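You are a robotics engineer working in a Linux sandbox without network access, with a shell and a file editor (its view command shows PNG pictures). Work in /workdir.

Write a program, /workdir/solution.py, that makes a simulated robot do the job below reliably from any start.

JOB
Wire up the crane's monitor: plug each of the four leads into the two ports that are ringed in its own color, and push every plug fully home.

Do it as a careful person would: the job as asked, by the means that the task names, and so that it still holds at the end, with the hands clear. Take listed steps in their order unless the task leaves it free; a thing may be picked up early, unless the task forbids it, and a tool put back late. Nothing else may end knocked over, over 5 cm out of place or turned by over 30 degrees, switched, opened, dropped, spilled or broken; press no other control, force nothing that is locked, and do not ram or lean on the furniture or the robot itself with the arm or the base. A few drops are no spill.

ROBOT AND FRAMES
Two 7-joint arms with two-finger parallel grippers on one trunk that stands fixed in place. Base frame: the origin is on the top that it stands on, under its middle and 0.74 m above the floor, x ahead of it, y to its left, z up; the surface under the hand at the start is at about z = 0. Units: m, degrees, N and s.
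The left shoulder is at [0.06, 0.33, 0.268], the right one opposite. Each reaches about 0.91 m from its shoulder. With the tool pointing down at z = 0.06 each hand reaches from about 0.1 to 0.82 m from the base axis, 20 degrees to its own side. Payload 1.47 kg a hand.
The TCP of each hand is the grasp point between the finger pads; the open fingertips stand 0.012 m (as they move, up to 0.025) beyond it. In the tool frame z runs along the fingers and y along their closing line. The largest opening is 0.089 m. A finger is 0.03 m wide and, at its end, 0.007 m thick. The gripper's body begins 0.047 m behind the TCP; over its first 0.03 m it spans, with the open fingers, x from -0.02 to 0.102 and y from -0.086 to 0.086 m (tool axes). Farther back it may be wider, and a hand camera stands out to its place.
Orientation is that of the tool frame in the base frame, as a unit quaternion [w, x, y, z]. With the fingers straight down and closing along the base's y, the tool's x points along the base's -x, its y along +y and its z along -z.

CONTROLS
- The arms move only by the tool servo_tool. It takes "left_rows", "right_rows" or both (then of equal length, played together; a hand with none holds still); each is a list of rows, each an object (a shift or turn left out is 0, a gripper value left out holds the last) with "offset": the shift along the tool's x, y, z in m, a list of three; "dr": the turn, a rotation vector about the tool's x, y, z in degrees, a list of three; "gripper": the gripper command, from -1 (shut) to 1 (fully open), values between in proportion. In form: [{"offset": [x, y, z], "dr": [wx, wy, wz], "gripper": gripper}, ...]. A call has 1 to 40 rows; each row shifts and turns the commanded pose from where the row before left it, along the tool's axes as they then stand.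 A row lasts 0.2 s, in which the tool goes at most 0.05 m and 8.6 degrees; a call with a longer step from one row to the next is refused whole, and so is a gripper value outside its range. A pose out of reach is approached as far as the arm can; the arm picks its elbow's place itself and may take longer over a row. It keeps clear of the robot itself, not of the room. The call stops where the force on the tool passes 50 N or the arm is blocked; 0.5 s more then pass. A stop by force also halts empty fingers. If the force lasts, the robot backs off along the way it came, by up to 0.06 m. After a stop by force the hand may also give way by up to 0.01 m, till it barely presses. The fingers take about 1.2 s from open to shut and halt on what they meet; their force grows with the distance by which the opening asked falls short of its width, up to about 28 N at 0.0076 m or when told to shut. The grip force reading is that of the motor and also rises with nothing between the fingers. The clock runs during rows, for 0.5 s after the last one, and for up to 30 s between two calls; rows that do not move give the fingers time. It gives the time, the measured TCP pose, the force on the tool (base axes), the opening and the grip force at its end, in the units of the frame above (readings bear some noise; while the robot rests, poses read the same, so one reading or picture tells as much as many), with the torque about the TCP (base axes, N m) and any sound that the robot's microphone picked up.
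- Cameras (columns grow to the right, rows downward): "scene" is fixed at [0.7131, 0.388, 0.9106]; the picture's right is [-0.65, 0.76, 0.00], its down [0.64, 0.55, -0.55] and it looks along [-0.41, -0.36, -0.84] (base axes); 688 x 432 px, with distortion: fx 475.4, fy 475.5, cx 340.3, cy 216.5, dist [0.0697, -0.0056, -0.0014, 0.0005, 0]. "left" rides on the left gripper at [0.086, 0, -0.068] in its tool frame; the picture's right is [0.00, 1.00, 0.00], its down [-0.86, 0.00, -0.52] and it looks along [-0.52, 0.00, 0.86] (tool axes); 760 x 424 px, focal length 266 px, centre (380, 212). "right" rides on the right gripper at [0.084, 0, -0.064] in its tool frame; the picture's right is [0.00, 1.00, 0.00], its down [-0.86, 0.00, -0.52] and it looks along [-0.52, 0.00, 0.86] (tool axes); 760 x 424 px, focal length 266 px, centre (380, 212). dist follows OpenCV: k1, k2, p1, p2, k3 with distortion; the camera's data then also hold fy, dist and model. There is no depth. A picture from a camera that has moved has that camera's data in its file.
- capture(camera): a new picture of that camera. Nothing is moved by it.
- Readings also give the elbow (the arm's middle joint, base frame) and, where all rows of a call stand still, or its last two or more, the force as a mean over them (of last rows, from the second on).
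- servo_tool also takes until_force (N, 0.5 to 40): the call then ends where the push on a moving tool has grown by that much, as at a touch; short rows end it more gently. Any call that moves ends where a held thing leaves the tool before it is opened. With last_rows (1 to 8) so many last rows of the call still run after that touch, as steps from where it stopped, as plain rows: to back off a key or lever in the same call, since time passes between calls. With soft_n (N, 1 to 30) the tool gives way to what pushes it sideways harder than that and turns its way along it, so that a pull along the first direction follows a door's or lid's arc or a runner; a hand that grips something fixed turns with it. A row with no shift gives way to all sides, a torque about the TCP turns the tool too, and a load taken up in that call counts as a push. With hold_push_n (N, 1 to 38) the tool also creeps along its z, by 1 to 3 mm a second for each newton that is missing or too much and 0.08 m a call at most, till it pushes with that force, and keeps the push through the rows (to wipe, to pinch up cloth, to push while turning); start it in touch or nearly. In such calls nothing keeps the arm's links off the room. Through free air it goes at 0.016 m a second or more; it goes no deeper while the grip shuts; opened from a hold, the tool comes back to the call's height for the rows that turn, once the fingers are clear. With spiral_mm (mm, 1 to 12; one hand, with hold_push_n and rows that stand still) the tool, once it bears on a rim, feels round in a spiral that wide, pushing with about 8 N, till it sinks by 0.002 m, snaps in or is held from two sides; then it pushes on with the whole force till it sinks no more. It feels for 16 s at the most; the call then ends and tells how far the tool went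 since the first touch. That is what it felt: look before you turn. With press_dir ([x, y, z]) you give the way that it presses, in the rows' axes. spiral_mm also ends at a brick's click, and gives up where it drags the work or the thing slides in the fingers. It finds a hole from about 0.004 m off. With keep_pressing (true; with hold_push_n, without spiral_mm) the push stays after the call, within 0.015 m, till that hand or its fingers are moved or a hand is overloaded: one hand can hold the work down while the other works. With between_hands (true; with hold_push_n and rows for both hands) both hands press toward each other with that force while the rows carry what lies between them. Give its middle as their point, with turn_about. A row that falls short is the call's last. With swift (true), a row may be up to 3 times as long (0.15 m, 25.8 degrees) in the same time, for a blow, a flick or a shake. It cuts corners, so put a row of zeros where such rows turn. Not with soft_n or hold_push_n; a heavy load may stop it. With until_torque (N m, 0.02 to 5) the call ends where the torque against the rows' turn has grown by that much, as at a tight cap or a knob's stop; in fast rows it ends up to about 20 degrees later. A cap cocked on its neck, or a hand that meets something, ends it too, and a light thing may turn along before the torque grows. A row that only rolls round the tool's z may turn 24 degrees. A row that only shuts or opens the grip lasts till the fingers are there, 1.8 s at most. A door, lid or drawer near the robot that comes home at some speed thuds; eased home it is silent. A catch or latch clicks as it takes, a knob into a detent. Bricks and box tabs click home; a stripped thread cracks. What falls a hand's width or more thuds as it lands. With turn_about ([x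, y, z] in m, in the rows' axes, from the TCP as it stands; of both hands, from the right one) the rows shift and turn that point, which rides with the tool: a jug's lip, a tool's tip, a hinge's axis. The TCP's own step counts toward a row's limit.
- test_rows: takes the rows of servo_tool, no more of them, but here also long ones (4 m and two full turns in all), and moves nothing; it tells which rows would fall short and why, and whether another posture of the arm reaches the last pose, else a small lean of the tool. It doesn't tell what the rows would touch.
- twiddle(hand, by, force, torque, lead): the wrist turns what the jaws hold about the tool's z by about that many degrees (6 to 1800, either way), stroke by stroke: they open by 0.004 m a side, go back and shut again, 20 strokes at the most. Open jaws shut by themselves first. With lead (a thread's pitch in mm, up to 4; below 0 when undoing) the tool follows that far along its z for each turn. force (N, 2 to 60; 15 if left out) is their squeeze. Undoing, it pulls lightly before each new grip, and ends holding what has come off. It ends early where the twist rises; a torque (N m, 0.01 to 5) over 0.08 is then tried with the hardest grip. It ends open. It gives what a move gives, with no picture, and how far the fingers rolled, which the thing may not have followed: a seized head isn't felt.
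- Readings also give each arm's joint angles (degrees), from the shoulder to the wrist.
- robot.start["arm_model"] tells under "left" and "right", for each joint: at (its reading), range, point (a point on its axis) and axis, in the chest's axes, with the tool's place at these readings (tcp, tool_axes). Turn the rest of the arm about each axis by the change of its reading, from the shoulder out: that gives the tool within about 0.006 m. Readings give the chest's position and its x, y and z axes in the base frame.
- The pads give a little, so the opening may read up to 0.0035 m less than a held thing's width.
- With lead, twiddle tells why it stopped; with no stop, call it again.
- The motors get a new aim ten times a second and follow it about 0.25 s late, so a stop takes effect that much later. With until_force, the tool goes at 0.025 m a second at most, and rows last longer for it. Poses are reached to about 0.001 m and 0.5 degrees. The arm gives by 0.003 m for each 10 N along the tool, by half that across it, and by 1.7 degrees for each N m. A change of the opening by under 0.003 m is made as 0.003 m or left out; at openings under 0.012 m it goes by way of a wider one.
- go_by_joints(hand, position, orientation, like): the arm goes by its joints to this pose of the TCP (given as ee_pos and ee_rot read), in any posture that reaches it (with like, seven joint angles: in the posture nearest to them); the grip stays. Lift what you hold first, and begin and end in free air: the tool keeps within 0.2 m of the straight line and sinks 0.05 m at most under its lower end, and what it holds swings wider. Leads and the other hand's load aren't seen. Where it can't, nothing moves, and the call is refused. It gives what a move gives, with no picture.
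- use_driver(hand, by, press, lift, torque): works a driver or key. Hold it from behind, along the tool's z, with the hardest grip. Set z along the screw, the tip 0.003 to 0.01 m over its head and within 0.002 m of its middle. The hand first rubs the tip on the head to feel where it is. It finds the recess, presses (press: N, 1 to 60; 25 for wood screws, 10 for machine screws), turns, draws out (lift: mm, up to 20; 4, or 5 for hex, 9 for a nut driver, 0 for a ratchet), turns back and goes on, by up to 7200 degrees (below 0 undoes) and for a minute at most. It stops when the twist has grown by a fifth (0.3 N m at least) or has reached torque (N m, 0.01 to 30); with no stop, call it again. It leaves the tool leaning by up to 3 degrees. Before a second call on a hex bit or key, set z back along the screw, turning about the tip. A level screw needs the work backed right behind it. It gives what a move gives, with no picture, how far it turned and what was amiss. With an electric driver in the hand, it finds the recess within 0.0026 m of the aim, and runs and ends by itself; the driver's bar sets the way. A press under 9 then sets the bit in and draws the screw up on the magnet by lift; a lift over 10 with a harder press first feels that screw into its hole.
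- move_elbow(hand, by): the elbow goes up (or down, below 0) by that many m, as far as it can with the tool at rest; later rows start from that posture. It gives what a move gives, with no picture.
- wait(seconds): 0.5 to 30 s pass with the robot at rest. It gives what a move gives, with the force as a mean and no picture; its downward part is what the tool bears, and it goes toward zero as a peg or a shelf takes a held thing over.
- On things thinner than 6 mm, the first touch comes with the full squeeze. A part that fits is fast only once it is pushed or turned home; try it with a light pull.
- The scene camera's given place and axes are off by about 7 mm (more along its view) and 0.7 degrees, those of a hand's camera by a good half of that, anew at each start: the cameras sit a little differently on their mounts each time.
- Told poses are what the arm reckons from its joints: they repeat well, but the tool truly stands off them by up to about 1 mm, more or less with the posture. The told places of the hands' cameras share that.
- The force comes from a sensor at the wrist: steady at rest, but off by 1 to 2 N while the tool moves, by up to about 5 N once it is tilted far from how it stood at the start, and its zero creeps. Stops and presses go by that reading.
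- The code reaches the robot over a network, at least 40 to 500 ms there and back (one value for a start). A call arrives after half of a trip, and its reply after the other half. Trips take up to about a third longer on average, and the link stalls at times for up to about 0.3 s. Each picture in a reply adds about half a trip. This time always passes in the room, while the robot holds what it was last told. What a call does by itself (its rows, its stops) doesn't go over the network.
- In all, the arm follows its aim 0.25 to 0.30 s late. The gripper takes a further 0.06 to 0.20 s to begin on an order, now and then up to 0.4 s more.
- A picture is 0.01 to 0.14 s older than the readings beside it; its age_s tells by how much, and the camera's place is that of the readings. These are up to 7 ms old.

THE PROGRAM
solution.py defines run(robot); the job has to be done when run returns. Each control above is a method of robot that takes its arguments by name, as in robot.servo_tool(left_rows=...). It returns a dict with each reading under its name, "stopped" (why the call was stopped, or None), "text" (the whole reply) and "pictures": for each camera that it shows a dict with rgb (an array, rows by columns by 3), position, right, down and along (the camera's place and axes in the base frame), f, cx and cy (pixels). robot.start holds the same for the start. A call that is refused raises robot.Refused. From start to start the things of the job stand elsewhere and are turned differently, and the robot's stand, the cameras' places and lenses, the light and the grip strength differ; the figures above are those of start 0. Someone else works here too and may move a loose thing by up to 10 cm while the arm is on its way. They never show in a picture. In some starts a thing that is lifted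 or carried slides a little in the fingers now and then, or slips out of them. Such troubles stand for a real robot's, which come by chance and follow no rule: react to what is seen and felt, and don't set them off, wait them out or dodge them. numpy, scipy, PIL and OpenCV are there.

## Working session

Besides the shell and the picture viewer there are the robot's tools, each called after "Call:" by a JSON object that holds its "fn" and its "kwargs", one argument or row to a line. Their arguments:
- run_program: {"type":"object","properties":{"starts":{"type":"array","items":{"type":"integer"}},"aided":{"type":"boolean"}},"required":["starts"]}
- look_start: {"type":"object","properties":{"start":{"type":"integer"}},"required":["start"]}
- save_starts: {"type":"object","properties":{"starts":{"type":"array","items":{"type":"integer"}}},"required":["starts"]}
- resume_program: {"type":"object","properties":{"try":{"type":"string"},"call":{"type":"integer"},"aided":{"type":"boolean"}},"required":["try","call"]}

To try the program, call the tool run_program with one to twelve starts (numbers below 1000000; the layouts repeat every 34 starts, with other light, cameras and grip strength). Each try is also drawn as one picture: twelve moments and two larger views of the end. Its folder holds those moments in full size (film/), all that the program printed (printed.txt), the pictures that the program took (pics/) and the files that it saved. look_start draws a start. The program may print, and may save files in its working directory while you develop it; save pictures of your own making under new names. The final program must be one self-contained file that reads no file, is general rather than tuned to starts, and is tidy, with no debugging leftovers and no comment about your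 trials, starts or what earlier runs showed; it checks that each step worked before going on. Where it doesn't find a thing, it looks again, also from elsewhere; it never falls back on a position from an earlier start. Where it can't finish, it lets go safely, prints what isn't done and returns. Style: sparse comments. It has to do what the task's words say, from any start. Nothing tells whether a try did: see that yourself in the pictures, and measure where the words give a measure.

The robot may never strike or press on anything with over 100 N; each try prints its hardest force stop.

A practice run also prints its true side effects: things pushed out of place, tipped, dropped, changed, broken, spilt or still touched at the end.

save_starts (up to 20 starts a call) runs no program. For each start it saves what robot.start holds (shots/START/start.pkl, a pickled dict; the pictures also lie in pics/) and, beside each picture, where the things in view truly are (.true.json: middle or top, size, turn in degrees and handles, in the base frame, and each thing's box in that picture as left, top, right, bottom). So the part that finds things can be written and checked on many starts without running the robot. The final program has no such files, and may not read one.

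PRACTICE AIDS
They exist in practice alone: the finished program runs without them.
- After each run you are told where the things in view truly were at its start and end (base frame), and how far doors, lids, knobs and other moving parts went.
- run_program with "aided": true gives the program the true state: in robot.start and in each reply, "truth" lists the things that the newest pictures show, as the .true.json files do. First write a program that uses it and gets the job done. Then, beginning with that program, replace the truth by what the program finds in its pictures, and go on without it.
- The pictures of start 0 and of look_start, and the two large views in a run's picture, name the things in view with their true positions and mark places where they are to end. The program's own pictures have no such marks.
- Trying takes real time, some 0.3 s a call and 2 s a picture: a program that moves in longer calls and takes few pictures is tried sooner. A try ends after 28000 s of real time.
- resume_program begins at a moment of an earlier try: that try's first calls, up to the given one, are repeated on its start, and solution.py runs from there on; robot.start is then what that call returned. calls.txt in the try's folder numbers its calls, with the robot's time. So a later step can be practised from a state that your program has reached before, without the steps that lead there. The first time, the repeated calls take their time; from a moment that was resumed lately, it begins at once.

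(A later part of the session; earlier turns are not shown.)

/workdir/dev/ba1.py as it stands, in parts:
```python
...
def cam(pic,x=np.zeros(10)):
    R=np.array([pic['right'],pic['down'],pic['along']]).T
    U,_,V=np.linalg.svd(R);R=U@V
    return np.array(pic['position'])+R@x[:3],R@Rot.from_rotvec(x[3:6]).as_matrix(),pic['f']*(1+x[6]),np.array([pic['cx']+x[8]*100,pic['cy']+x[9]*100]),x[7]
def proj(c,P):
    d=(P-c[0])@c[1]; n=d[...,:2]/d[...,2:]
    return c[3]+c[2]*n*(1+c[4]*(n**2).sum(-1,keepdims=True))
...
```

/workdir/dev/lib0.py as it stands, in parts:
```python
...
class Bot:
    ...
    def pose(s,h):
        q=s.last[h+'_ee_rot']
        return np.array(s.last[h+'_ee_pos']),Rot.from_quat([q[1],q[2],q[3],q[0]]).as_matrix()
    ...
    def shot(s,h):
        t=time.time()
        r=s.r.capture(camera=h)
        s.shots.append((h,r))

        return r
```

View /tmp/m.png

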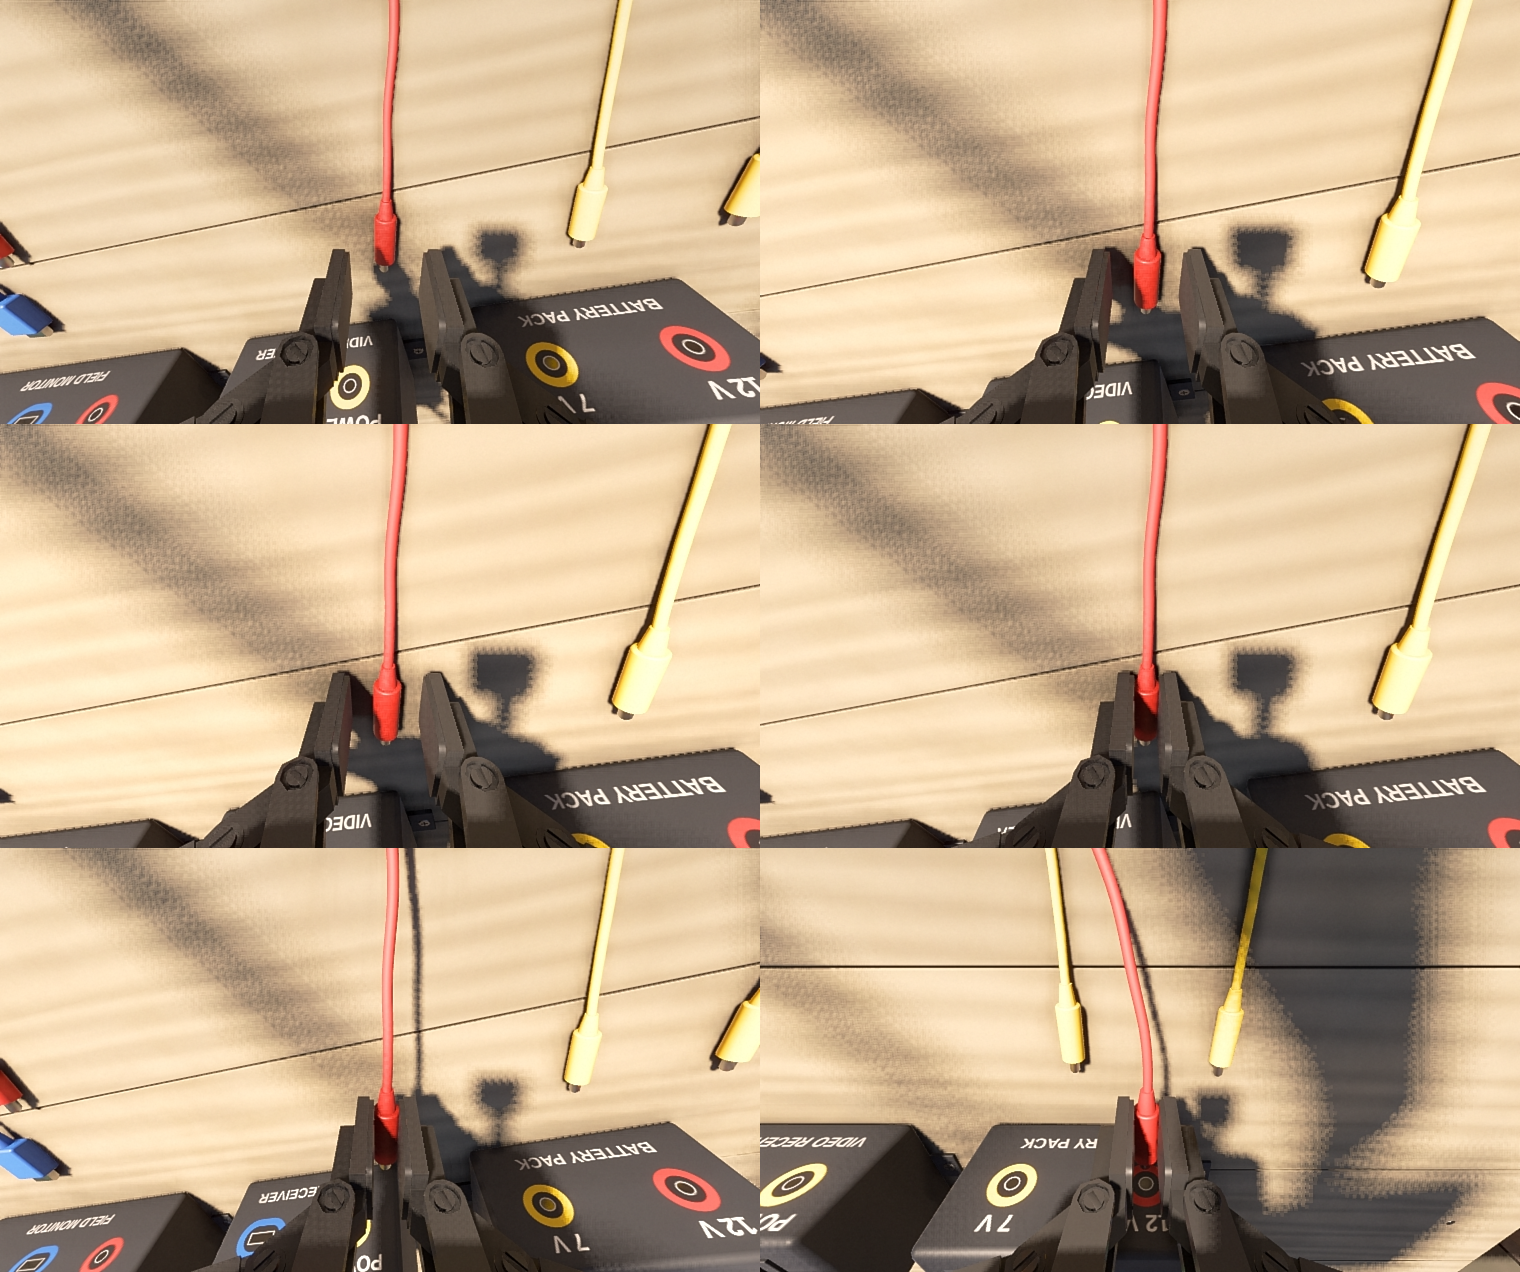

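```bash
cd /workdir; tail -3 runs/004_start0/calls.txt; cat dev/lib0.py > solution.py; cat >> solution.py <<'EOF'
def G(w): return w/0.0445-1
def run(robot):
    b=Bot(robot); h='left'
    def srv(rows,tag='',**kw):
        r=b.last=robot.servo_tool(left_rows=rows,**kw)
        extra=[l[:160] for l in r['text'].split('\n') if not l.startswith(('left','right','chest','time','stopped in row'))]
        if tag is not None: print(tag,(np.array(r['left_ee_pos'])*1000).round(1),'F',r['left_contact_force'],'w',r['left_gripper_width'],'stop' if r['stopped'] else '',extra)
        return r
    srv([{'offset':[-0.006,0,-0.002]}],None)
    cur=np.zeros(2)
    for dy,dz in [(0,5),(0,3),(0,2),(0,1),(0,0),(0,-1),(0,-2),(0,-3),(3,0),(2,0),(1,0),(-1,0),(-2,0),(-3,0)]:
        d=np.array([dy,dz])/1000-cur; cur=cur+d
        srv([{'offset':[0,d[0],-d[1]]}],None)
        x0=b.pose(h)[0][0]
        srv([{'offset':[-0.001,0,0]}]*14,(dy,dz),until_force=2)
        if (dy,dz) in((0,5),(0,0)): b.shot(h)
        x1=b.pose(h)[0][0]
        srv([{'offset':[x1-0.416,0,0]}],None)
    d=-cur
    srv([{'offset':[0,d[0],-d[1]]}],None)
    srv([{'offset':[-0.001,0,0]}]*14,'go',until_force=2)
    for i in range(16):
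        r=srv([{'offset':[-0.001,0,0]},{},{}],'push')
        if r['left_contact_force'][0]<-30: break
    b.shot(h)
    pickle.dump(b.shots,open('shots.pkl','wb'))
EOF
```

```text
43 49.9 s servo_tool
44 49.9 s capture
45 50.0 s capture
```

Call:
{"fn": "resume_program", "kwargs": {
  "try": "004_start0",
  "call": 43,
  "aided": true
}}

```text
start 0: the program ran to its end; ended at 128 s after 64 calls; force stops 0; side effects: mon red lead a is still touched; picture: runs/005_start0/film.png
truly, at the start (base frame, m): yellow lead middle [0.276, 0.354, 0.003]; yellow plug middle [0.383, 0.391, 0.006], turned -92.0 degrees; yellow plug middle [0.381, 0.311, 0.006], turned -92.0 degrees; red lead middle [0.23, 0.12, 0.002]; red plug middle [0.376, 0.203, 0.006], turned -103.0 degrees; red plug middle [0.322, -0.021, 0.006], turned -103.0 degrees; blue lead middle [0.27, -0.099, 0.003]; blue plug middle [0.384, -0.064, 0.006], turned -95.0 degrees; blue plug middle [0.376, -0.154, 0.006], turned -95.0 degrees; green lead middle [0.264, -0.286, 0.003]; green plug middle [0.357, -0.217, 0.006], turned -74.0 degrees; green plug middle [0.38, -0.293, 0.006], turned -74.0 degrees
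truly, at the end (base frame, m): yellow lead middle [0.276, 0.354, 0.003]; yellow plug middle [0.383, 0.391, 0.006], turned -92.0 degrees; yellow plug middle [0.381, 0.311, 0.006], turned -92.0 degrees; red lead middle [0.289, 0.202, 0.01]; red plug middle [0.435, 0.35, 0.045], turned -90.0 degrees; red plug middle [0.321, -0.016, 0.006], turned -142.0 degrees; blue lead middle [0.27, -0.099, 0.003]; blue plug middle [0.384, -0.064, 0.006], turned -95.0 degrees; blue plug middle [0.376, -0.154, 0.006], turned -95.0 degrees; green lead middle [0.264, -0.286, 0.003]; green plug middle [0.357, -0.217, 0.006], turned -74.0 degrees; green plug middle [0.38, -0.293, 0.006], turned -74.0 degrees
(0, 5) [421.4 349.3  70.4] F [-0.3, 0.0, -0.3] w 0.012 stop []
(0, 3) [421.9 349.5  68. ] F [-0.4, -0.4, -0.9] w 0.012 stop []
(0, 2) [421.3 349.7  66.9] F [-0.8, 2.9, -8.4] w 0.012 stop []
(0, 1) [421.8 350.1  66.5] F [-0.4, 0.5, -0.2] w 0.012 stop []
(0, 0) [421.9 349.9  66.5] F [-0.5, 0.5, 0.5] w 0.012 stop []
(0, -1) [422.7 349.9  65.4] F [-3.2, 1.2, 3.5] w 0.012 stop []
(0, -2) [422.5 349.9  64.5] F [-4.2, 1.6, 5.2] w 0.012 stop []
(0, -3) [423.  350.2  63.7] F [-3.3, 1.1, 3.3] w 0.012 stop []
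(3, 0) [422.2 352.5  65.2] F [-0.7, -0.3, -0.6] w 0.012 stop []
(2, 0) [422.4 350.3  64.8] F [-0.5, -2.0, -3.9] w 0.012 stop []
(1, 0) [422.1 350.4  65.2] F [-0.6, -0.1, -0.8] w 0.012 stop []
(-1, 0) [423.  348.6  65.6] F [-0.5, 0.3, -0.5] w 0.012 stop []
(-2, 0) [422.5 347.5  65.6] F [-0.7, 0.5, -0.3] w 0.012 stop []
(-3, 0) [422.1 346.   65.9] F [-0.8, 0.1, -0.4] w 0.012 stop []
go [422.3 350.   65.2] F [-0.1, 0.2, -0.9] w 0.012 stop []
push [422.2 349.8  65.5] F [-1.1, 1.4, -1.6] w 0.012  []
push [422.6 349.8  65.4] F [-3.6, 2.8, -1.8] w 0.012  []
push [423.8 350.   65.4] F [-4.0, 2.6, -1.2] w 0.012  []
push [424.4 349.9  65.5] F [-4.7, 2.4, -0.4] w 0.012  []
push [424.9 349.9  65.3] F [-8.1, 2.6, 2.5] w 0.012  []
push [425.7 349.7  65.3] F [-7.3, 2.8, 2.2] w 0.012  []
push [426.2 349.7  65.3] F [-9.0, 2.7, 3.5] w 0.012  []
push [427.1 350.   65.4] F [-11.4, 2.8, 5.4] w 0.012  []
push [427.5 350.1  65.4] F [-13.7, 1.7, 7.5] w 0.012  []
push [429.3 349.9  65.1] F [-9.0, 3.2, 2.8] w 0.012  []
push [430.5 350.1  65.1] F [-9.0, 3.1, 3.2] w 0.012  ['heard: snap']
push [431.3 349.9  65.2] F [-8.6, 3.0, 2.9] w 0.012  []
push [431.8 349.9  65.3] F [-11.1, 3.3, 4.9] w 0.012  []
push [431.9 349.9  65.3] F [-16.1, 3.3, 9.5] w 0.012  []
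push [432.  350.   65.3] F [-17.7, 2.5, 10.5] w 0.012  []
push [432.  349.9  65.3] F [-18.9, 3.9, 10.5] w 0.012  []
```

```bash
cd /workdir; cat > /tmp/a.py <<'EOF'
import sys; sys.path.insert(0,'/workdir/dev')
from ba1 import *
S=pickle.load(open('/workdir/runs/003_start0/shots.pkl','rb'))
X={'left':np.r_[np.array([-2.74,-2.37,0.73])/1000,np.radians([-0.26,0.06,-0.32]),0,0,0,0],'right':np.r_[np.array([1.86,-2.97,-13.71])/1000,np.radians([.21,.26,.18]),0,0,0,0]}
def rect(pic,x,o,eu,ev,w,h,res):
    U,V=np.meshgrid((np.arange(w)-w/2)*res,(np.arange(h)-h/2)*res)
    m=proj(cam(pic,x),np.array(o)+U[...,None]*np.array(eu)+V[...,None]*np.array(ev)).astype(np.float32)
    return cv2.remap(pic['rgb'],m[...,0],m[...,1],cv2.INTER_CUBIC)
P=[('green',450.6,-135.2,43.8,17),('blue',450.3,104.9,43.9,11),('yellow',450.8,164.9,43.7,11),('red',449.7,349.8,44.1,5),('red',450.3,-15.1,43.9,17)]
for col,x,y,z,k in P:
    im=rect(S[k][3],X['left'],np.array([x,y,z])/1000,[0,-1,0],[0,0,-1],800,800,0.00005).astype(float)
    ch=im.max(2)-im.min(2)
    for name,p in(('h',ch[395:405].mean(0)),('v',ch[:,395:405].mean(1))):
        e=[]
        for half in (p[400:],p[:400][::-1]):
            t=(half.max()+half[-20:].mean())/2; i=np.where(half>t)[0]; e+= [i[0]*0.05,i[-1]*0.05]
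        print(col,name,np.round(e,2))
rows=[]
for k,h,y in((0,'left',0.31),(6,'left',0.135),(24,'right',-0.075),(18,'right',-0.275)):
    im=rect(S[k][3],X[h],[0.4505,y,0.05],[0,-1,0],[0,0,-1],800,480,0.00025)
    for z in range(0,101,10): cv2.line(im,(0,int(240-(z-50)*4)),(20,int(240-(z-50)*4)),(255,0,255)); cv2.putText(im,str(z),(22,int(244-(z-50)*4)),0,0.4,(255,0,255))
    rows.append(im)
cv2.imwrite('/tmp/m.png',np.vstack([np.hstack(rows[:2]),np.hstack(rows[2:])])[...,::-1])
EOF
python3 /tmp/a.py
```

```text
green h [ 7.55 12.25  7.25 11.95]
green v [ 7.85 12.25  7.1  11.8 ]
blue h [12.6 16.1 11.6 15.7]
blue v [ 7.85 11.8   8.2  11.25]
yellow h [ 7.6  12.25  7.5  12.15]
yellow v [ 7.55 12.4   7.5  11.85]
red h [ 7.5  12.    7.55 12.05]
red v [ 7.7 12.4  7.2 11.7]
red h [ 7.8  12.4   7.25 11.85]
red v [ 7.55 12.45  7.4  11.65]
```

View /tmp/m.png

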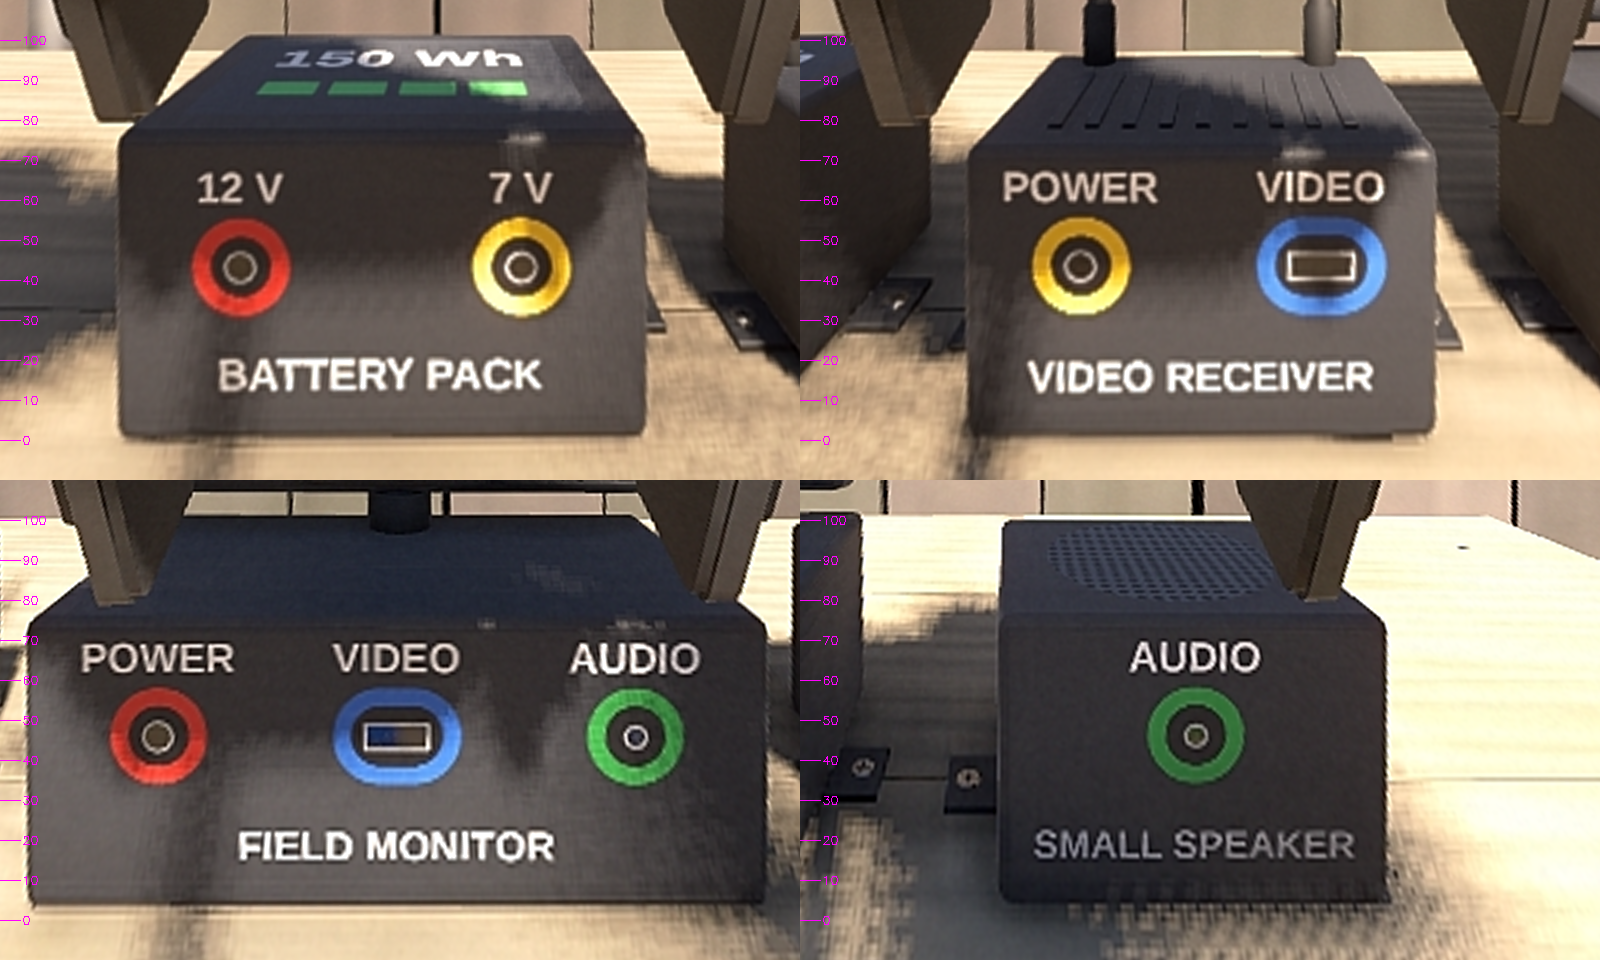

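```bash
cd /workdir; df -h . | tail -1; mkdir -p src; cat > src/a_base.py <<'EOF'
"""Plugs each of the four leads into the two ports that are ringed in its color."""
from dataclasses import dataclass

import cv2
import numpy as np
from scipy.ndimage import map_coordinates
from scipy.optimize import least_squares
from scipy.spatial.transform import Rotation

UP = np.array([0.0, 0.0, 1.0])
HUES = {"red": (335, 14), "yellow": (34, 72), "green": (85, 170), "blue": (190, 250)}

# Sizes of the parts, in m.
BODY, BOOT, THICK, CORD = 0.028, 0.012, 0.012, 0.004
WIDTH = {"red": 0.012, "yellow": 0.012, "green": 0.012, "blue": 0.021}
PIN = {"red": 0.010, "yellow": 0.010, "green": 0.014, "blue": 0.009}
RING, RING_STRETCH = 0.00975, {"red": 0.0, "yellow": 0.0, "green": 0.0, "blue": 0.004}
PORT_HEIGHT, DEVICE_HEIGHT = 0.045, 0.08

FINGER_REACH, FULL_OPENING = 0.025, 0.089


def heading(yaw, pitch=0.0):
    return np.array([np.cos(yaw) * np.cos(pitch), np.sin(yaw) * np.cos(pitch), np.sin(pitch)])


def frame(yaw, pitch=0.0, roll=0.0):
    """Axes forward, left, up; a positive pitch raises the forward axis."""
    return Rotation.from_euler("ZYX", [yaw, -pitch, roll]).as_matrix()


def hand_axes(yaw, pitch=0.0, roll=0.0):
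    """Tool axes with the fingers down and the camera behind them, looking along yaw."""
    return frame(yaw, pitch, roll) * [-1, 1, -1]


def wrap(angle):
    return (angle + np.pi) % (2 * np.pi) - np.pi


def sample(image, pixels):
    return map_coordinates(image, [pixels[..., 1], pixels[..., 0]], order=1, mode="nearest")


class View:
    """A hand camera's picture, placed by the told pose and that camera's mount error."""

    def __init__(self, picture, arm):
        self.rgb, self.arm = picture["rgb"], arm
        self.f, self.centre = picture["f"], np.array([picture["cx"], picture["cy"]])
        axes = np.array([picture["right"], picture["down"], picture["along"]]).T
        self.told = np.array(picture["position"]), Rotation.from_matrix(axes).as_matrix()
        self.place(arm.mount)

    def place(self, mount):
        self.pos = self.told[0] + self.told[1] @ mount[:3]
        self.axes = self.told[1] @ Rotation.from_rotvec(mount[3:]).as_matrix()

    def project(self, points):
        local = (points - self.pos) @ self.axes
        return self.centre + self.f * local[..., :2] / np.maximum(local[..., 2:], 1e-4)

    def rays(self, pixels):
        flat = (pixels - self.centre) / self.f
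        return np.concatenate([flat, np.ones_like(flat[..., :1])], -1) @ self.axes.T

    def on_plane(self, pixels, point, normal):
        rays = self.rays(np.asarray(pixels, float))
        return self.pos + rays * ((point - self.pos) @ normal / (rays @ normal))[..., None]

    def shows(self, pixels, margin=2):
        size = np.array(self.rgb.shape[1::-1])
        return np.all((pixels >= margin) & (pixels <= size - 1 - margin), axis=-1)
EOF
cat > src/b_arm.py <<'EOF'


class Arm:
    def __init__(self, robot, name):
        self.robot, self.name = robot, name
        self.side = 1 if name == "left" else -1
        self.mount = np.zeros(6)
        self.ports = []
        self.read(robot.start)
        self.aim = self.pos, self.axes

    def read(self, reply):
        w, x, y, z = reply[self.name + "_ee_rot"]
        self.pos = np.array(reply[self.name + "_ee_pos"])
        self.axes = Rotation.from_quat([x, y, z, w]).as_matrix()
        self.force = np.array(reply[self.name + "_contact_force"])
        self.width = reply[self.name + "_gripper_width"]
        self.joints = reply[self.name + "_joint angles"]
        self.stopped, self.text = reply["stopped"], reply["text"]

    def rows(self, pos, axes, step):
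        start, now = self.aim
        turn = Rotation.from_matrix(now.T @ axes).as_rotvec()
        count = int(np.ceil(max(np.linalg.norm(pos - start) / step, np.linalg.norm(turn) / 0.13, 1)))
        count = min(count, 38)
        rows = []
        for _ in range(count):
            rows.append({"offset": (now.T @ (pos - start) / count).tolist(),
                         "dr": np.degrees(turn / count).tolist()})
            now = now @ Rotation.from_rotvec(turn / count).as_matrix()
        return rows

    def play(self, rows, **options):
        self.read(self.robot.servo_tool(**{self.name + "_rows": rows}, **options))

    def move(self, pos, axes=None, step=0.04, opening=None, **options):
        """Goes straight to a pose and tells whether it got there."""
        pos = np.array(pos, float)
        axes = self.aim[1] if axes is None else axes
        rows = self.rows(pos, axes, step) + [{}]
        if opening is not None:
            rows[0]["gripper"] = 2 * opening / FULL_OPENING - 1
        self.play(rows, **options)
        turned = Rotation.from_matrix(self.axes.T @ axes).magnitude()
        there = not self.stopped and np.linalg.norm(self.pos - pos) < 0.004 and turned < 0.04
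        self.aim = (pos, axes) if there else (self.pos, axes if turned < 0.02 else self.axes)
        return there

    def grip(self, opening):
        self.play([{"gripper": 2 * opening / FULL_OPENING - 1}])

    def look(self):
        return View(self.robot.capture(camera=self.name)["pictures"][self.name], self)
EOF
cat > src/c_ports.py <<'EOF'


@dataclass(eq=False)
class Port:
    color: str
    pos: np.ndarray
    yaw: float = 0.0

    @property
    def inward(self):
        return heading(self.yaw)


def find_rings(view):
    """Gives (color, middle pixel, pixels along the middle of the band) for each whole ring."""
    smooth = cv2.GaussianBlur(view.rgb, (0, 0), 0.7).astype(np.float32) / 255
    hue, sat, value = cv2.split(cv2.cvtColor(smooth, cv2.COLOR_RGB2HSV))
    chroma = sat * value
    rings = []
    for color, (low, high) in HUES.items():
        tinted = ((hue - low) % 360 < (high - low) % 360) & (value > 0.1)
        for least in (0.3, 0.42, 0.55):
            mask = (tinted & (sat > least)).astype(np.uint8)
            outlines, tree = cv2.findContours(mask, cv2.RETR_CCOMP, cv2.CHAIN_APPROX_NONE)
            for i, hole in enumerate(outlines):
                if tree[0, i, 3] < 0 or len(hole) < 14:
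                    continue
                outer = outlines[tree[0, i, 3]]
                area = cv2.contourArea(outer)
                middle, size, tilt = cv2.fitEllipse(outer)
                middle = np.array(middle)
                if (not 0.2 < cv2.contourArea(hole) / area < 0.7
                        or abs(np.pi * size[0] * size[1] / 4 / area - 1) > 0.06
                        or any(np.linalg.norm(middle - ring[1]) < 8 for ring in rings)):
                    continue
                band = ring_band(view, chroma, middle, size, np.radians(tilt))
                if len(band) >= 26:
                    rings.append((color, middle, band))
    return rings


def ring_band(view, chroma, middle, size, tilt):
    angles = np.linspace(0, 2 * np.pi, 32, endpoint=False)
    spokes = np.stack([np.cos(angles) * size[0], np.sin(angles) * size[1]], -1) / 2 @ frame(tilt)[:2, :2].T
    reach = np.linspace(0.4, 1.25, 86)
    band = []
    for spoke, profile in zip(spokes, sample(chroma, middle + spokes[:, None] * reach[:, None])):
        peak = 20 + np.argmax(profile[20:60])
        faint = np.flatnonzero(profile < (profile[peak] + profile.min()) / 2)
        inner, outer = faint[faint < peak], faint[faint > peak]
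        if len(inner) and len(outer) and view.shows(middle + spoke * 1.15):
            band.append(middle + spoke * (reach[inner[-1]] + reach[outer[0]]) / 2)
    return np.array(band)


def note_rings(view, ports, sightings):
    for color, middle, band in find_rings(view):
        pos = view.on_plane(middle, PORT_HEIGHT * UP, UP)
        scale = np.ptp(band, axis=0).max() / view.f * np.linalg.norm(pos - view.pos) / (2 * RING)
        if (pos - view.pos) @ view.axes[:, 2] < 0.05 or not 0.5 < scale < 3.5:
            continue
        near = [p for p in ports if p.color == color and np.linalg.norm(p.pos - pos) < 0.05]
        if not near:
            ports.append(Port(color, pos))
        sightings.append((view, near[0] if near else ports[-1], band))


def adjust(arm, ports, sightings):
    """Fits the camera's mount and the ports' poses to all the rings seen; gives the typical miss."""
    views = list({id(s[0]): s[0] for s in sightings}.values())

    def misses(x):
        for view in views:
            view.place(x[:6])
        poses = x[6:].reshape(-1, 4)
        out = [x[:3] / 0.03, x[3:6] / 0.05, poses[:, 3] / 0.5]
        for view, port, band in sightings:
            pose = poses[ports.index(port)]
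            inward = heading(pose[3])
            flat = view.on_plane(band, pose[:3], inward) - pose[:3]
            across = np.maximum(np.abs(flat @ np.cross(UP, inward)) - RING_STRETCH[port.color], 0)
            out.append((np.hypot(across, flat[:, 2]) - RING) * view.f / np.linalg.norm(pose[:3] - view.pos))
        return np.concatenate(out)

    def middle_misses(x):
        for view in views:
            view.place(x[:6])
        poses = x[6:].reshape(-1, 4)
        out = [x[:3] / 0.01, x[3:6] / 0.02, poses[:, 3], (poses[:, 2] - PORT_HEIGHT) / 0.02]
        out += [view.project(poses[ports.index(port), :3]) - band.mean(0) for view, port, band in sightings]
        return np.concatenate(out)

    x = np.concatenate([arm.mount] + [[*p.pos, p.yaw] for p in ports])
    x = least_squares(middle_misses, x, loss="soft_l1", x_scale=0.001, max_nfev=40).x
    fit = least_squares(misses, x, loss="soft_l1", f_scale=0.4, x_scale=0.001, max_nfev=25)
    arm.mount = fit.x[:6]
    for port, pose in zip(ports, fit.x[6:].reshape(-1, 4)):
        port.pos, port.yaw = pose[:3], pose[3]
    return np.median(np.abs(fit.fun))
EOF
cat > dev/collect.py <<'EOF'

def run(robot):
    import pickle
    arms=[Arm(robot,'left'),Arm(robot,'right')]
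    log=[]
    def look(arm,tag):
        r=robot.capture(camera=arm.name); pic=r['pictures'][arm.name]
        log.append(dict(tag=tag,hand=arm.name,pic={**pic,'rgb':cv2.imencode('.png',pic['rgb'])[1]},pos=arm.pos,axes=arm.axes,width=arm.width,truth=r.get('truth')))
        return View(pic,arm)
    rad=np.radians
    for arm in arms: arm.move([0.3,arm.side*0.4,0.3],hand_axes(0))
    plugs=[t for t in robot.start['truth'] if 'plug' in t['name']]
    for arm in arms:
        s=arm.side; ports=[]; sight=[]
        for y in (0.3,0.05):
            arm.move([0.34,s*y,0.19],hand_axes(0,rad(20))); note_rings(look(arm,'over'),ports,sight)
        mine=[p for p in ports if p.pos[1]*s>-0.12]
        ys=[p.pos[1]*s for p in mine]; xf=np.median([p.pos[0] for p in mine])
        stations=np.linspace(min(ys)+0.03,max(ys)-0.03,9)
        poses=[(0,25,0,0.17),(30,15,0,0.17),(-15,0,0,0.19),(10,25,15,0.2),(-20,20,0,0.16),(25,0,0,0.19),(0,28,-12,0.16),(30,20,0,0.18),(0,0,0,0.18)]
        for y,(yaw,pitch,roll,dist) in zip(stations,poses):
            axes=hand_axes(rad(yaw*s),rad(pitch),rad(roll*s))
            sight_line=axes@np.array([-np.sin(rad(38)),0,np.cos(rad(38))])
            pos=np.array([xf,y*s,PORT_HEIGHT])-sight_line*(dist+0.02)-axes@np.array([0.086,0,-0.068])
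            pos[0]=min(pos[0],xf-0.05); pos[2]=max(pos[2],0.11)
            ok=arm.move(pos,axes); note_rings(look(arm,'cal'),ports,sight)
        ports=[p for p in ports if sum(q is p for _,q,_ in sight)>=3]; sight=[t for t in sight if t[1] in ports]
        m=adjust(arm,ports,sight)
        print(arm.name,'miss',round(m,3),(arm.mount[:3]*1000).round(1),np.degrees(arm.mount[3:]).round(2),len(ports))
        log.append(dict(tag='mount',hand=arm.name,mount=arm.mount,ports=[(p.color,p.pos,p.yaw) for p in ports]))
        for y in (0.4,0.2,0.0):
            arm.move([0.36,s*y,0.17],hand_axes(0,rad(-15))); look(arm,'table')
        for t in sorted(plugs,key=lambda t:t['centre'][1]*s):
            if (t['centre'][1]>0.0)!=(s>0): continue
            yaw=rad(t['yaw']+90); c=np.array(t['centre'])-0.004*heading(yaw)
            if c[0]>0.41: continue
            arm.move(c+[0,0,0.11],hand_axes(yaw),opening=WIDTH[t['name'].split()[0]]+0.022); look(arm,'hover')
            if c[0]+0.05*abs(np.sin(yaw))<0.42:
                arm.move(c+[0,0,0.04]); look(arm,'low')
                arm.move(c+[0,0,0.11])
        arm.move([0.3,arm.side*0.4,0.3],hand_axes(0),opening=0.089)
    pickle.dump(log,open('log.pkl','wb'))
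EOF
cat src/a_base.py src/b_arm.py src/c_ports.py dev/collect.py > solution.py
```

```text
/dev/vda        252G  1.6G   80G   2% /
```

Call:
{"fn": "run_program", "kwargs": {
  "starts": [0,1,3,15],
  "aided": true
}}

```text
start 0: the program ran to its end; ended at 98 s after 100 calls; force stops 0; side effects: none; picture: runs/006_start0/film.png
truly, at the start (base frame, m): yellow lead middle [0.276, 0.354, 0.003]; yellow plug middle [0.383, 0.391, 0.006], turned -92.0 degrees; yellow plug middle [0.381, 0.311, 0.006], turned -92.0 degrees; red lead middle [0.23, 0.12, 0.002]; red plug middle [0.376, 0.203, 0.006], turned -103.0 degrees; red plug middle [0.322, -0.021, 0.006], turned -103.0 degrees; blue lead middle [0.27, -0.099, 0.003]; blue plug middle [0.384, -0.064, 0.006], turned -95.0 degrees; blue plug middle [0.376, -0.154, 0.006], turned -95.0 degrees; green lead middle [0.264, -0.286, 0.003]; green plug middle [0.357, -0.217, 0.006], turned -74.0 degrees; green plug middle [0.38, -0.293, 0.006], turned -74.0 degrees
truly, at the end (base frame, m): yellow lead middle [0.276, 0.354, 0.003]; yellow plug middle [0.383, 0.391, 0.006], turned -92.0 degrees; yellow plug middle [0.381, 0.311, 0.006], turned -92.0 degrees; red lead middle [0.23, 0.12, 0.002]; red plug middle [0.376, 0.203, 0.006], turned -103.0 degrees; red plug middle [0.322, -0.021, 0.006], turned -103.0 degrees; blue lead middle [0.27, -0.099, 0.003]; blue plug middle [0.384, -0.064, 0.006], turned -95.0 degrees; blue plug middle [0.376, -0.154, 0.006], turned -95.0 degrees; green lead middle [0.264, -0.286, 0.003]; green plug middle [0.357, -0.217, 0.006], turned -74.0 degrees; green plug middle [0.38, -0.293, 0.006], turned -74.0 degrees
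left miss 0.112 [-2.5 -2.3  0.5] [-0.22  0.04 -0.28] 7
right miss 0.118 [  2.   -2.6 -14.2] [0.29 0.26 0.16] 5

start 1: the program ran to its end; ended at 103 s after 85 calls; force stops 0; side effects: none; picture: runs/006_start1/film.png
truly, at the start (base frame, m): yellow lead middle [0.306, 0.497, 0.003]; yellow plug middle [0.415, 0.53, 0.006], turned -94.0 degrees; yellow plug middle [0.41, 0.451, 0.006], turned -94.0 degrees; red lead middle [0.28, 0.159, 0.002]; red plug middle [0.403, 0.273, 0.006], turned -91.0 degrees; red plug middle [0.401, 0.043, 0.006], turned -91.0 degrees; blue lead middle [0.251, -0.031, 0.003]; blue plug middle [0.367, -0.006, 0.006], turned -100.0 degrees; blue plug middle [0.352, -0.094, 0.006], turned -100.0 degrees; green lead middle [0.315, -0.221, 0.003]; green plug middle [0.414, -0.16, 0.006], turned -78.0 degrees; green plug middle [0.43, -0.239, 0.006], turned -78.0 degrees
truly, at the end (base frame, m): yellow lead middle [0.306, 0.497, 0.003]; yellow plug middle [0.415, 0.53, 0.006], turned -94.0 degrees; yellow plug middle [0.41, 0.451, 0.006], turned -94.0 degrees; red lead middle [0.28, 0.159, 0.002]; red plug middle [0.403, 0.273, 0.006], turned -91.0 degrees; red plug middle [0.401, 0.043, 0.006], turned -91.0 degrees; blue lead middle [0.251, -0.031, 0.003]; blue plug middle [0.367, -0.006, 0.006], turned -100.0 degrees; blue plug middle [0.352, -0.094, 0.006], turned -100.0 degrees; green lead middle [0.315, -0.221, 0.003]; green plug middle [0.414, -0.16, 0.006], turned -78.0 degrees; green plug middle [0.43, -0.239, 0.006], turned -78.0 degrees
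left miss 0.112 [ 2.7 -0.9 -0.4] [-0.07  0.25 -0.29] 5
right miss 0.106 [-1.  -0.5 -6.9] [-0.36  0.2  -0.39] 4

start 3: the program ran to its end; ended at 107 s after 95 calls; force stops 0; side effects: none; picture: runs/006_start3/film.png
truly, at the start (base frame, m): yellow lead middle [0.289, 0.291, 0.003]; yellow plug middle [0.385, 0.354, 0.006], turned -77.0 degrees; yellow plug middle [0.402, 0.275, 0.006], turned -78.0 degrees; red lead middle [0.293, 0.07, 0.005]; red plug middle [0.422, 0.147, 0.006], turned -97.0 degrees; red plug middle [0.395, -0.082, 0.006], turned -97.0 degrees; blue lead middle [0.246, -0.167, 0.004]; blue plug middle [0.306, -0.066, 0.006], turned -54.0 degrees; blue plug middle [0.362, -0.137, 0.006], turned -55.0 degrees; green lead middle [0.246, -0.216, 0.003]; green plug middle [0.359, -0.185, 0.007], turned -94.0 degrees; green plug middle [0.349, -0.265, 0.006], turned -96.0 degrees
truly, at the end (base frame, m): yellow lead middle [0.289, 0.291, 0.003]; yellow plug middle [0.385, 0.354, 0.006], turned -77.0 degrees; yellow plug middle [0.402, 0.275, 0.006], turned -78.0 degrees; red lead middle [0.293, 0.07, 0.005]; red plug middle [0.422, 0.147, 0.006], turned -97.0 degrees; red plug middle [0.395, -0.082, 0.006], turned -97.0 degrees; blue lead middle [0.246, -0.167, 0.004]; blue plug middle [0.306, -0.066, 0.006], turned -54.0 degrees; blue plug middle [0.362, -0.137, 0.006], turned -55.0 degrees; green lead middle [0.246, -0.216, 0.003]; green plug middle [0.359, -0.185, 0.007], turned -94.0 degrees; green plug middle [0.349, -0.265, 0.006], turned -96.0 degrees
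left miss 0.217 [ 3.3 -1.5  5.7] [-0.18  0.43  0.53] 6
right miss 0.144 [ 0.  -2.7  6.4] [ 0.01 -0.15 -0.53] 5

start 15: the program ran to its end; ended at 114 s after 95 calls; force stops 0; side effects: none; picture: runs/006_start15/film.png
truly, at the start (base frame, m): yellow lead middle [0.198, 0.18, 0.004]; yellow plug middle [0.285, 0.258, 0.007], turned -68.0 degrees; yellow plug middle [0.31, 0.178, 0.006], turned -68.0 degrees; red lead middle [0.234, 0.138, 0.002]; red plug middle [0.391, 0.198, 0.006], turned -113.0 degrees; red plug middle [0.302, -0.015, 0.006], turned -111.0 degrees; blue lead middle [0.3, -0.128, 0.003]; blue plug middle [0.399, -0.063, 0.006], turned -79.0 degrees; blue plug middle [0.416, -0.151, 0.006], turned -79.0 degrees; green lead middle [0.216, -0.203, 0.003]; green plug middle [0.295, -0.119, 0.007], turned -62.0 degrees; green plug middle [0.332, -0.189, 0.006], turned -63.0 degrees
truly, at the end (base frame, m): yellow lead middle [0.198, 0.18, 0.004]; yellow plug middle [0.285, 0.258, 0.007], turned -68.0 degrees; yellow plug middle [0.31, 0.178, 0.006], turned -68.0 degrees; red lead middle [0.234, 0.138, 0.002]; red plug middle [0.391, 0.198, 0.006], turned -113.0 degrees; red plug middle [0.302, -0.015, 0.006], turned -111.0 degrees; blue lead middle [0.3, -0.128, 0.003]; blue plug middle [0.399, -0.063, 0.006], turned -79.0 degrees; blue plug middle [0.416, -0.151, 0.006], turned -79.0 degrees; green lead middle [0.216, -0.203, 0.003]; green plug middle [0.295, -0.119, 0.007], turned -62.0 degrees; green plug middle [0.332, -0.189, 0.006], turned -63.0 degrees
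left miss 0.124 [ 1.   0.7 -4.7] [ 0.31  0.16 -0.5 ] 7
right miss 0.158 [-0.4  4.2  3.9] [ 0.    0.17 -0.03] 5
```

Call:
{"fn": "run_program", "kwargs": {
  "starts": [2,6,12,13,17,19],
  "aided": true
}}

```text
start 2: the program ran to its end; ended at 99 s after 95 calls; force stops 0; side effects: none; picture: runs/007_start2/film.png
truly, at the start (base frame, m): yellow lead middle [0.224, 0.413, 0.003]; yellow plug middle [0.334, 0.385, 0.006], turned -125.0 degrees; yellow plug middle [0.289, 0.32, 0.006], turned -125.0 degrees; red lead middle [0.244, 0.137, 0.002]; red plug middle [0.394, 0.21, 0.006], turned -107.0 degrees; red plug middle [0.325, -0.01, 0.006], turned -108.0 degrees; blue lead middle [0.266, -0.192, 0.003]; blue plug middle [0.339, -0.098, 0.006], turned -60.0 degrees; blue plug middle [0.384, -0.177, 0.006], turned -60.0 degrees; green lead middle [0.314, -0.382, 0.003]; green plug middle [0.393, -0.297, 0.006], turned -63.0 degrees; green plug middle [0.429, -0.368, 0.006], turned -63.0 degrees
truly, at the end (base frame, m): yellow lead middle [0.224, 0.413, 0.003]; yellow plug middle [0.334, 0.385, 0.006], turned -125.0 degrees; yellow plug middle [0.289, 0.32, 0.006], turned -125.0 degrees; red lead middle [0.244, 0.137, 0.002]; red plug middle [0.394, 0.21, 0.006], turned -107.0 degrees; red plug middle [0.325, -0.01, 0.006], turned -108.0 degrees; blue lead middle [0.266, -0.192, 0.003]; blue plug middle [0.339, -0.098, 0.006], turned -60.0 degrees; blue plug middle [0.384, -0.177, 0.006], turned -60.0 degrees; green lead middle [0.314, -0.382, 0.003]; green plug middle [0.393, -0.297, 0.006], turned -63.0 degrees; green plug middle [0.429, -0.368, 0.006], turned -63.0 degrees
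left miss 0.136 [-3.4 -1.2 -3.4] [ 0.25  0.15 -0.36] 8
right miss 0.13 [ 1.5 -4.4  6.4] [-0.06  0.21  0.07] 5

start 6: the program ran to its end; ended at 132 s after 92 calls; force stops 0; side effects: none; picture: runs/007_start6/film.png
truly, at the start (base frame, m): yellow lead middle [0.195, 0.181, 0.003]; yellow plug middle [0.297, 0.231, 0.006], turned -84.0 degrees; yellow plug middle [0.305, 0.151, 0.006], turned -84.0 degrees; red lead middle [0.281, 0.098, 0.002]; red plug middle [0.409, 0.182, 0.006], turned -113.0 degrees; red plug middle [0.318, -0.029, 0.006], turned -113.0 degrees; blue lead middle [0.25, -0.159, 0.003]; blue plug middle [0.357, -0.107, 0.006], turned -86.0 degrees; blue plug middle [0.363, -0.197, 0.006], turned -86.0 degrees; green lead middle [0.303, -0.298, 0.003]; green plug middle [0.417, -0.274, 0.006], turned -98.0 degrees; green plug middle [0.406, -0.353, 0.006], turned -98.0 degrees
truly, at the end (base frame, m): yellow lead middle [0.195, 0.181, 0.003]; yellow plug middle [0.297, 0.231, 0.006], turned -84.0 degrees; yellow plug middle [0.305, 0.151, 0.006], turned -84.0 degrees; red lead middle [0.281, 0.098, 0.002]; red plug middle [0.409, 0.182, 0.006], turned -113.0 degrees; red plug middle [0.318, -0.029, 0.006], turned -113.0 degrees; blue lead middle [0.25, -0.159, 0.003]; blue plug middle [0.357, -0.107, 0.006], turned -86.0 degrees; blue plug middle [0.363, -0.197, 0.006], turned -86.0 degrees; green lead middle [0.303, -0.298, 0.003]; green plug middle [0.417, -0.274, 0.006], turned -98.0 degrees; green plug middle [0.406, -0.353, 0.006], turned -98.0 degrees
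left miss 0.178 [-2.1  4.3 -4. ] [ 0.21 -0.57  0.63] 7
right miss 0.144 [-3.5  2.4  3.9] [-0.66  0.33  0.43] 5

start 12: the program ran to its end; ended at 105 s after 100 calls; force stops 0; side effects: none; picture: runs/007_start12/film.png
truly, at the start (base frame, m): yellow lead middle [0.297, 0.347, 0.003]; yellow plug middle [0.405, 0.382, 0.006], turned -92.0 degrees; yellow plug middle [0.402, 0.303, 0.006], turned -92.0 degrees; red lead middle [0.221, 0.12, 0.003]; red plug middle [0.376, 0.185, 0.006], turned -111.0 degrees; red plug middle [0.295, -0.031, 0.007], turned -111.0 degrees; blue lead middle [0.275, -0.058, 0.003]; blue plug middle [0.393, -0.069, 0.006], turned -117.0 degrees; blue plug middle [0.352, -0.149, 0.006], turned -117.0 degrees; green lead middle [0.285, -0.277, 0.003]; green plug middle [0.382, -0.214, 0.006], turned -77.0 degrees; green plug middle [0.4, -0.292, 0.006], turned -77.0 degrees
truly, at the end (base frame, m): yellow lead middle [0.297, 0.347, 0.003]; yellow plug middle [0.405, 0.382, 0.006], turned -92.0 degrees; yellow plug middle [0.402, 0.303, 0.006], turned -92.0 degrees; red lead middle [0.221, 0.12, 0.003]; red plug middle [0.376, 0.185, 0.006], turned -111.0 degrees; red plug middle [0.295, -0.031, 0.007], turned -111.0 degrees; blue lead middle [0.275, -0.058, 0.003]; blue plug middle [0.393, -0.069, 0.006], turned -117.0 degrees; blue plug middle [0.352, -0.149, 0.006], turned -117.0 degrees; green lead middle [0.285, -0.277, 0.003]; green plug middle [0.382, -0.214, 0.006], turned -77.0 degrees; green plug middle [0.4, -0.292, 0.006], turned -77.0 degrees
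left miss 0.158 [-3.7  1.3  1.6] [ 0.29 -0.33  0.33] 7
right miss 0.124 [ 2.1  3.3 10.1] [ 0.44  0.02 -0.18] 5

start 13: the program ran to its end; ended at 103 s after 100 calls; force stops 0; side effects: none; picture: runs/007_start13/film.png
truly, at the start (base frame, m): yellow lead middle [0.214, 0.481, 0.003]; yellow plug middle [0.328, 0.476, 0.006], turned -113.0 degrees; yellow plug middle [0.297, 0.402, 0.006], turned -113.0 degrees; red lead middle [0.2, 0.132, 0.003]; red plug middle [0.331, 0.247, 0.006], turned -90.0 degrees; red plug middle [0.314, 0.01, 0.006], turned -93.0 degrees; blue lead middle [0.293, -0.008, 0.003]; blue plug middle [0.39, 0.057, 0.006], turned -79.0 degrees; blue plug middle [0.413, -0.03, 0.006], turned -81.0 degrees; green lead middle [0.277, -0.166, 0.003]; green plug middle [0.393, -0.161, 0.006], turned -108.0 degrees; green plug middle [0.368, -0.237, 0.006], turned -108.0 degrees
truly, at the end (base frame, m): yellow lead middle [0.214, 0.481, 0.003]; yellow plug middle [0.328, 0.476, 0.006], turned -113.0 degrees; yellow plug middle [0.297, 0.402, 0.006], turned -113.0 degrees; red lead middle [0.2, 0.132, 0.003]; red plug middle [0.331, 0.247, 0.006], turned -90.0 degrees; red plug middle [0.314, 0.01, 0.006], turned -93.0 degrees; blue lead middle [0.293, -0.008, 0.003]; blue plug middle [0.39, 0.057, 0.006], turned -79.0 degrees; blue plug middle [0.413, -0.03, 0.006], turned -81.0 degrees; green lead middle [0.277, -0.166, 0.003]; green plug middle [0.393, -0.161, 0.006], turned -108.0 degrees; green plug middle [0.368, -0.237, 0.006], turned -108.0 degrees
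left miss 0.167 [-2.2 -0.3 -1.7] [-0.21 -0.21 -0.02] 7
right miss 0.176 [-1.  -0.7  1.3] [0.13 0.32 0.03] 5

start 17: the program ran to its end; ended at 104 s after 92 calls; force stops 0; side effects: none; picture: runs/007_start17/film.png
truly, at the start (base frame, m): yellow lead middle [0.218, 0.251, 0.003]; yellow plug middle [0.329, 0.278, 0.006], turned -97.0 degrees; yellow plug middle [0.319, 0.199, 0.006], turned -97.0 degrees; red lead middle [0.137, 0.01, 0.003]; red plug middle [0.272, 0.109, 0.006], turned -97.0 degrees; red plug middle [0.242, -0.122, 0.006], turned -97.0 degrees; blue lead middle [0.28, -0.148, 0.003]; blue plug middle [0.389, -0.099, 0.006], turned -88.0 degrees; blue plug middle [0.392, -0.189, 0.006], turned -88.0 degrees; green lead middle [0.324, -0.364, 0.003]; green plug middle [0.404, -0.281, 0.006], turned -64.0 degrees; green plug middle [0.439, -0.353, 0.006], turned -64.0 degrees
truly, at the end (base frame, m): yellow lead middle [0.218, 0.251, 0.003]; yellow plug middle [0.329, 0.278, 0.006], turned -97.0 degrees; yellow plug middle [0.319, 0.199, 0.006], turned -97.0 degrees; red lead middle [0.137, 0.01, 0.003]; red plug middle [0.272, 0.109, 0.006], turned -97.0 degrees; red plug middle [0.242, -0.122, 0.006], turned -97.0 degrees; blue lead middle [0.28, -0.148, 0.003]; blue plug middle [0.389, -0.099, 0.006], turned -88.0 degrees; blue plug middle [0.392, -0.189, 0.006], turned -88.0 degrees; green lead middle [0.324, -0.364, 0.003]; green plug middle [0.404, -0.281, 0.006], turned -64.0 degrees; green plug middle [0.439, -0.353, 0.006], turned -64.0 degrees
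left miss 0.122 [-1.3 -0.   2.8] [ 0.15  0.23 -0.11] 5
right miss 0.125 [-2.5  2.9  4.3] [-0.25 -0.12  0.15] 5

start 19: the program ran to its end; ended at 137 s after 90 calls; force stops 0; side effects: none; picture: runs/007_start19/film.png
truly, at the start (base frame, m): yellow lead middle [0.315, 0.371, 0.003]; yellow plug middle [0.423, 0.406, 0.006], turned -93.0 degrees; yellow plug middle [0.42, 0.326, 0.006], turned -93.0 degrees; red lead middle [0.185, 0.094, 0.002]; red plug middle [0.323, 0.188, 0.006], turned -99.0 degrees; red plug middle [0.287, -0.039, 0.006], turned -99.0 degrees; blue lead middle [0.286, -0.109, 0.003]; blue plug middle [0.386, -0.044, 0.006], turned -79.0 degrees; blue plug middle [0.402, -0.133, 0.006], turned -79.0 degrees; green lead middle [0.185, -0.208, 0.003]; green plug middle [0.274, -0.134, 0.007], turned -69.0 degrees; green plug middle [0.3, -0.208, 0.006], turned -70.0 degrees
truly, at the end (base frame, m): yellow lead middle [0.315, 0.371, 0.003]; yellow plug middle [0.423, 0.406, 0.006], turned -93.0 degrees; yellow plug middle [0.42, 0.326, 0.006], turned -93.0 degrees; red lead middle [0.185, 0.094, 0.002]; red plug middle [0.323, 0.188, 0.006], turned -99.0 degrees; red plug middle [0.287, -0.039, 0.006], turned -99.0 degrees; blue lead middle [0.286, -0.109, 0.003]; blue plug middle [0.386, -0.044, 0.006], turned -79.0 degrees; blue plug middle [0.402, -0.133, 0.006], turned -79.0 degrees; green lead middle [0.185, -0.208, 0.003]; green plug middle [0.274, -0.134, 0.007], turned -69.0 degrees; green plug middle [0.3, -0.208, 0.006], turned -70.0 degrees
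left miss 0.148 [ 0.  -2.1 -3. ] [ 0.14  0.09 -0.38] 5
right miss 0.161 [ 2.3 -4.1 -0.2] [-0.4  -0.4   0.36] 5
```

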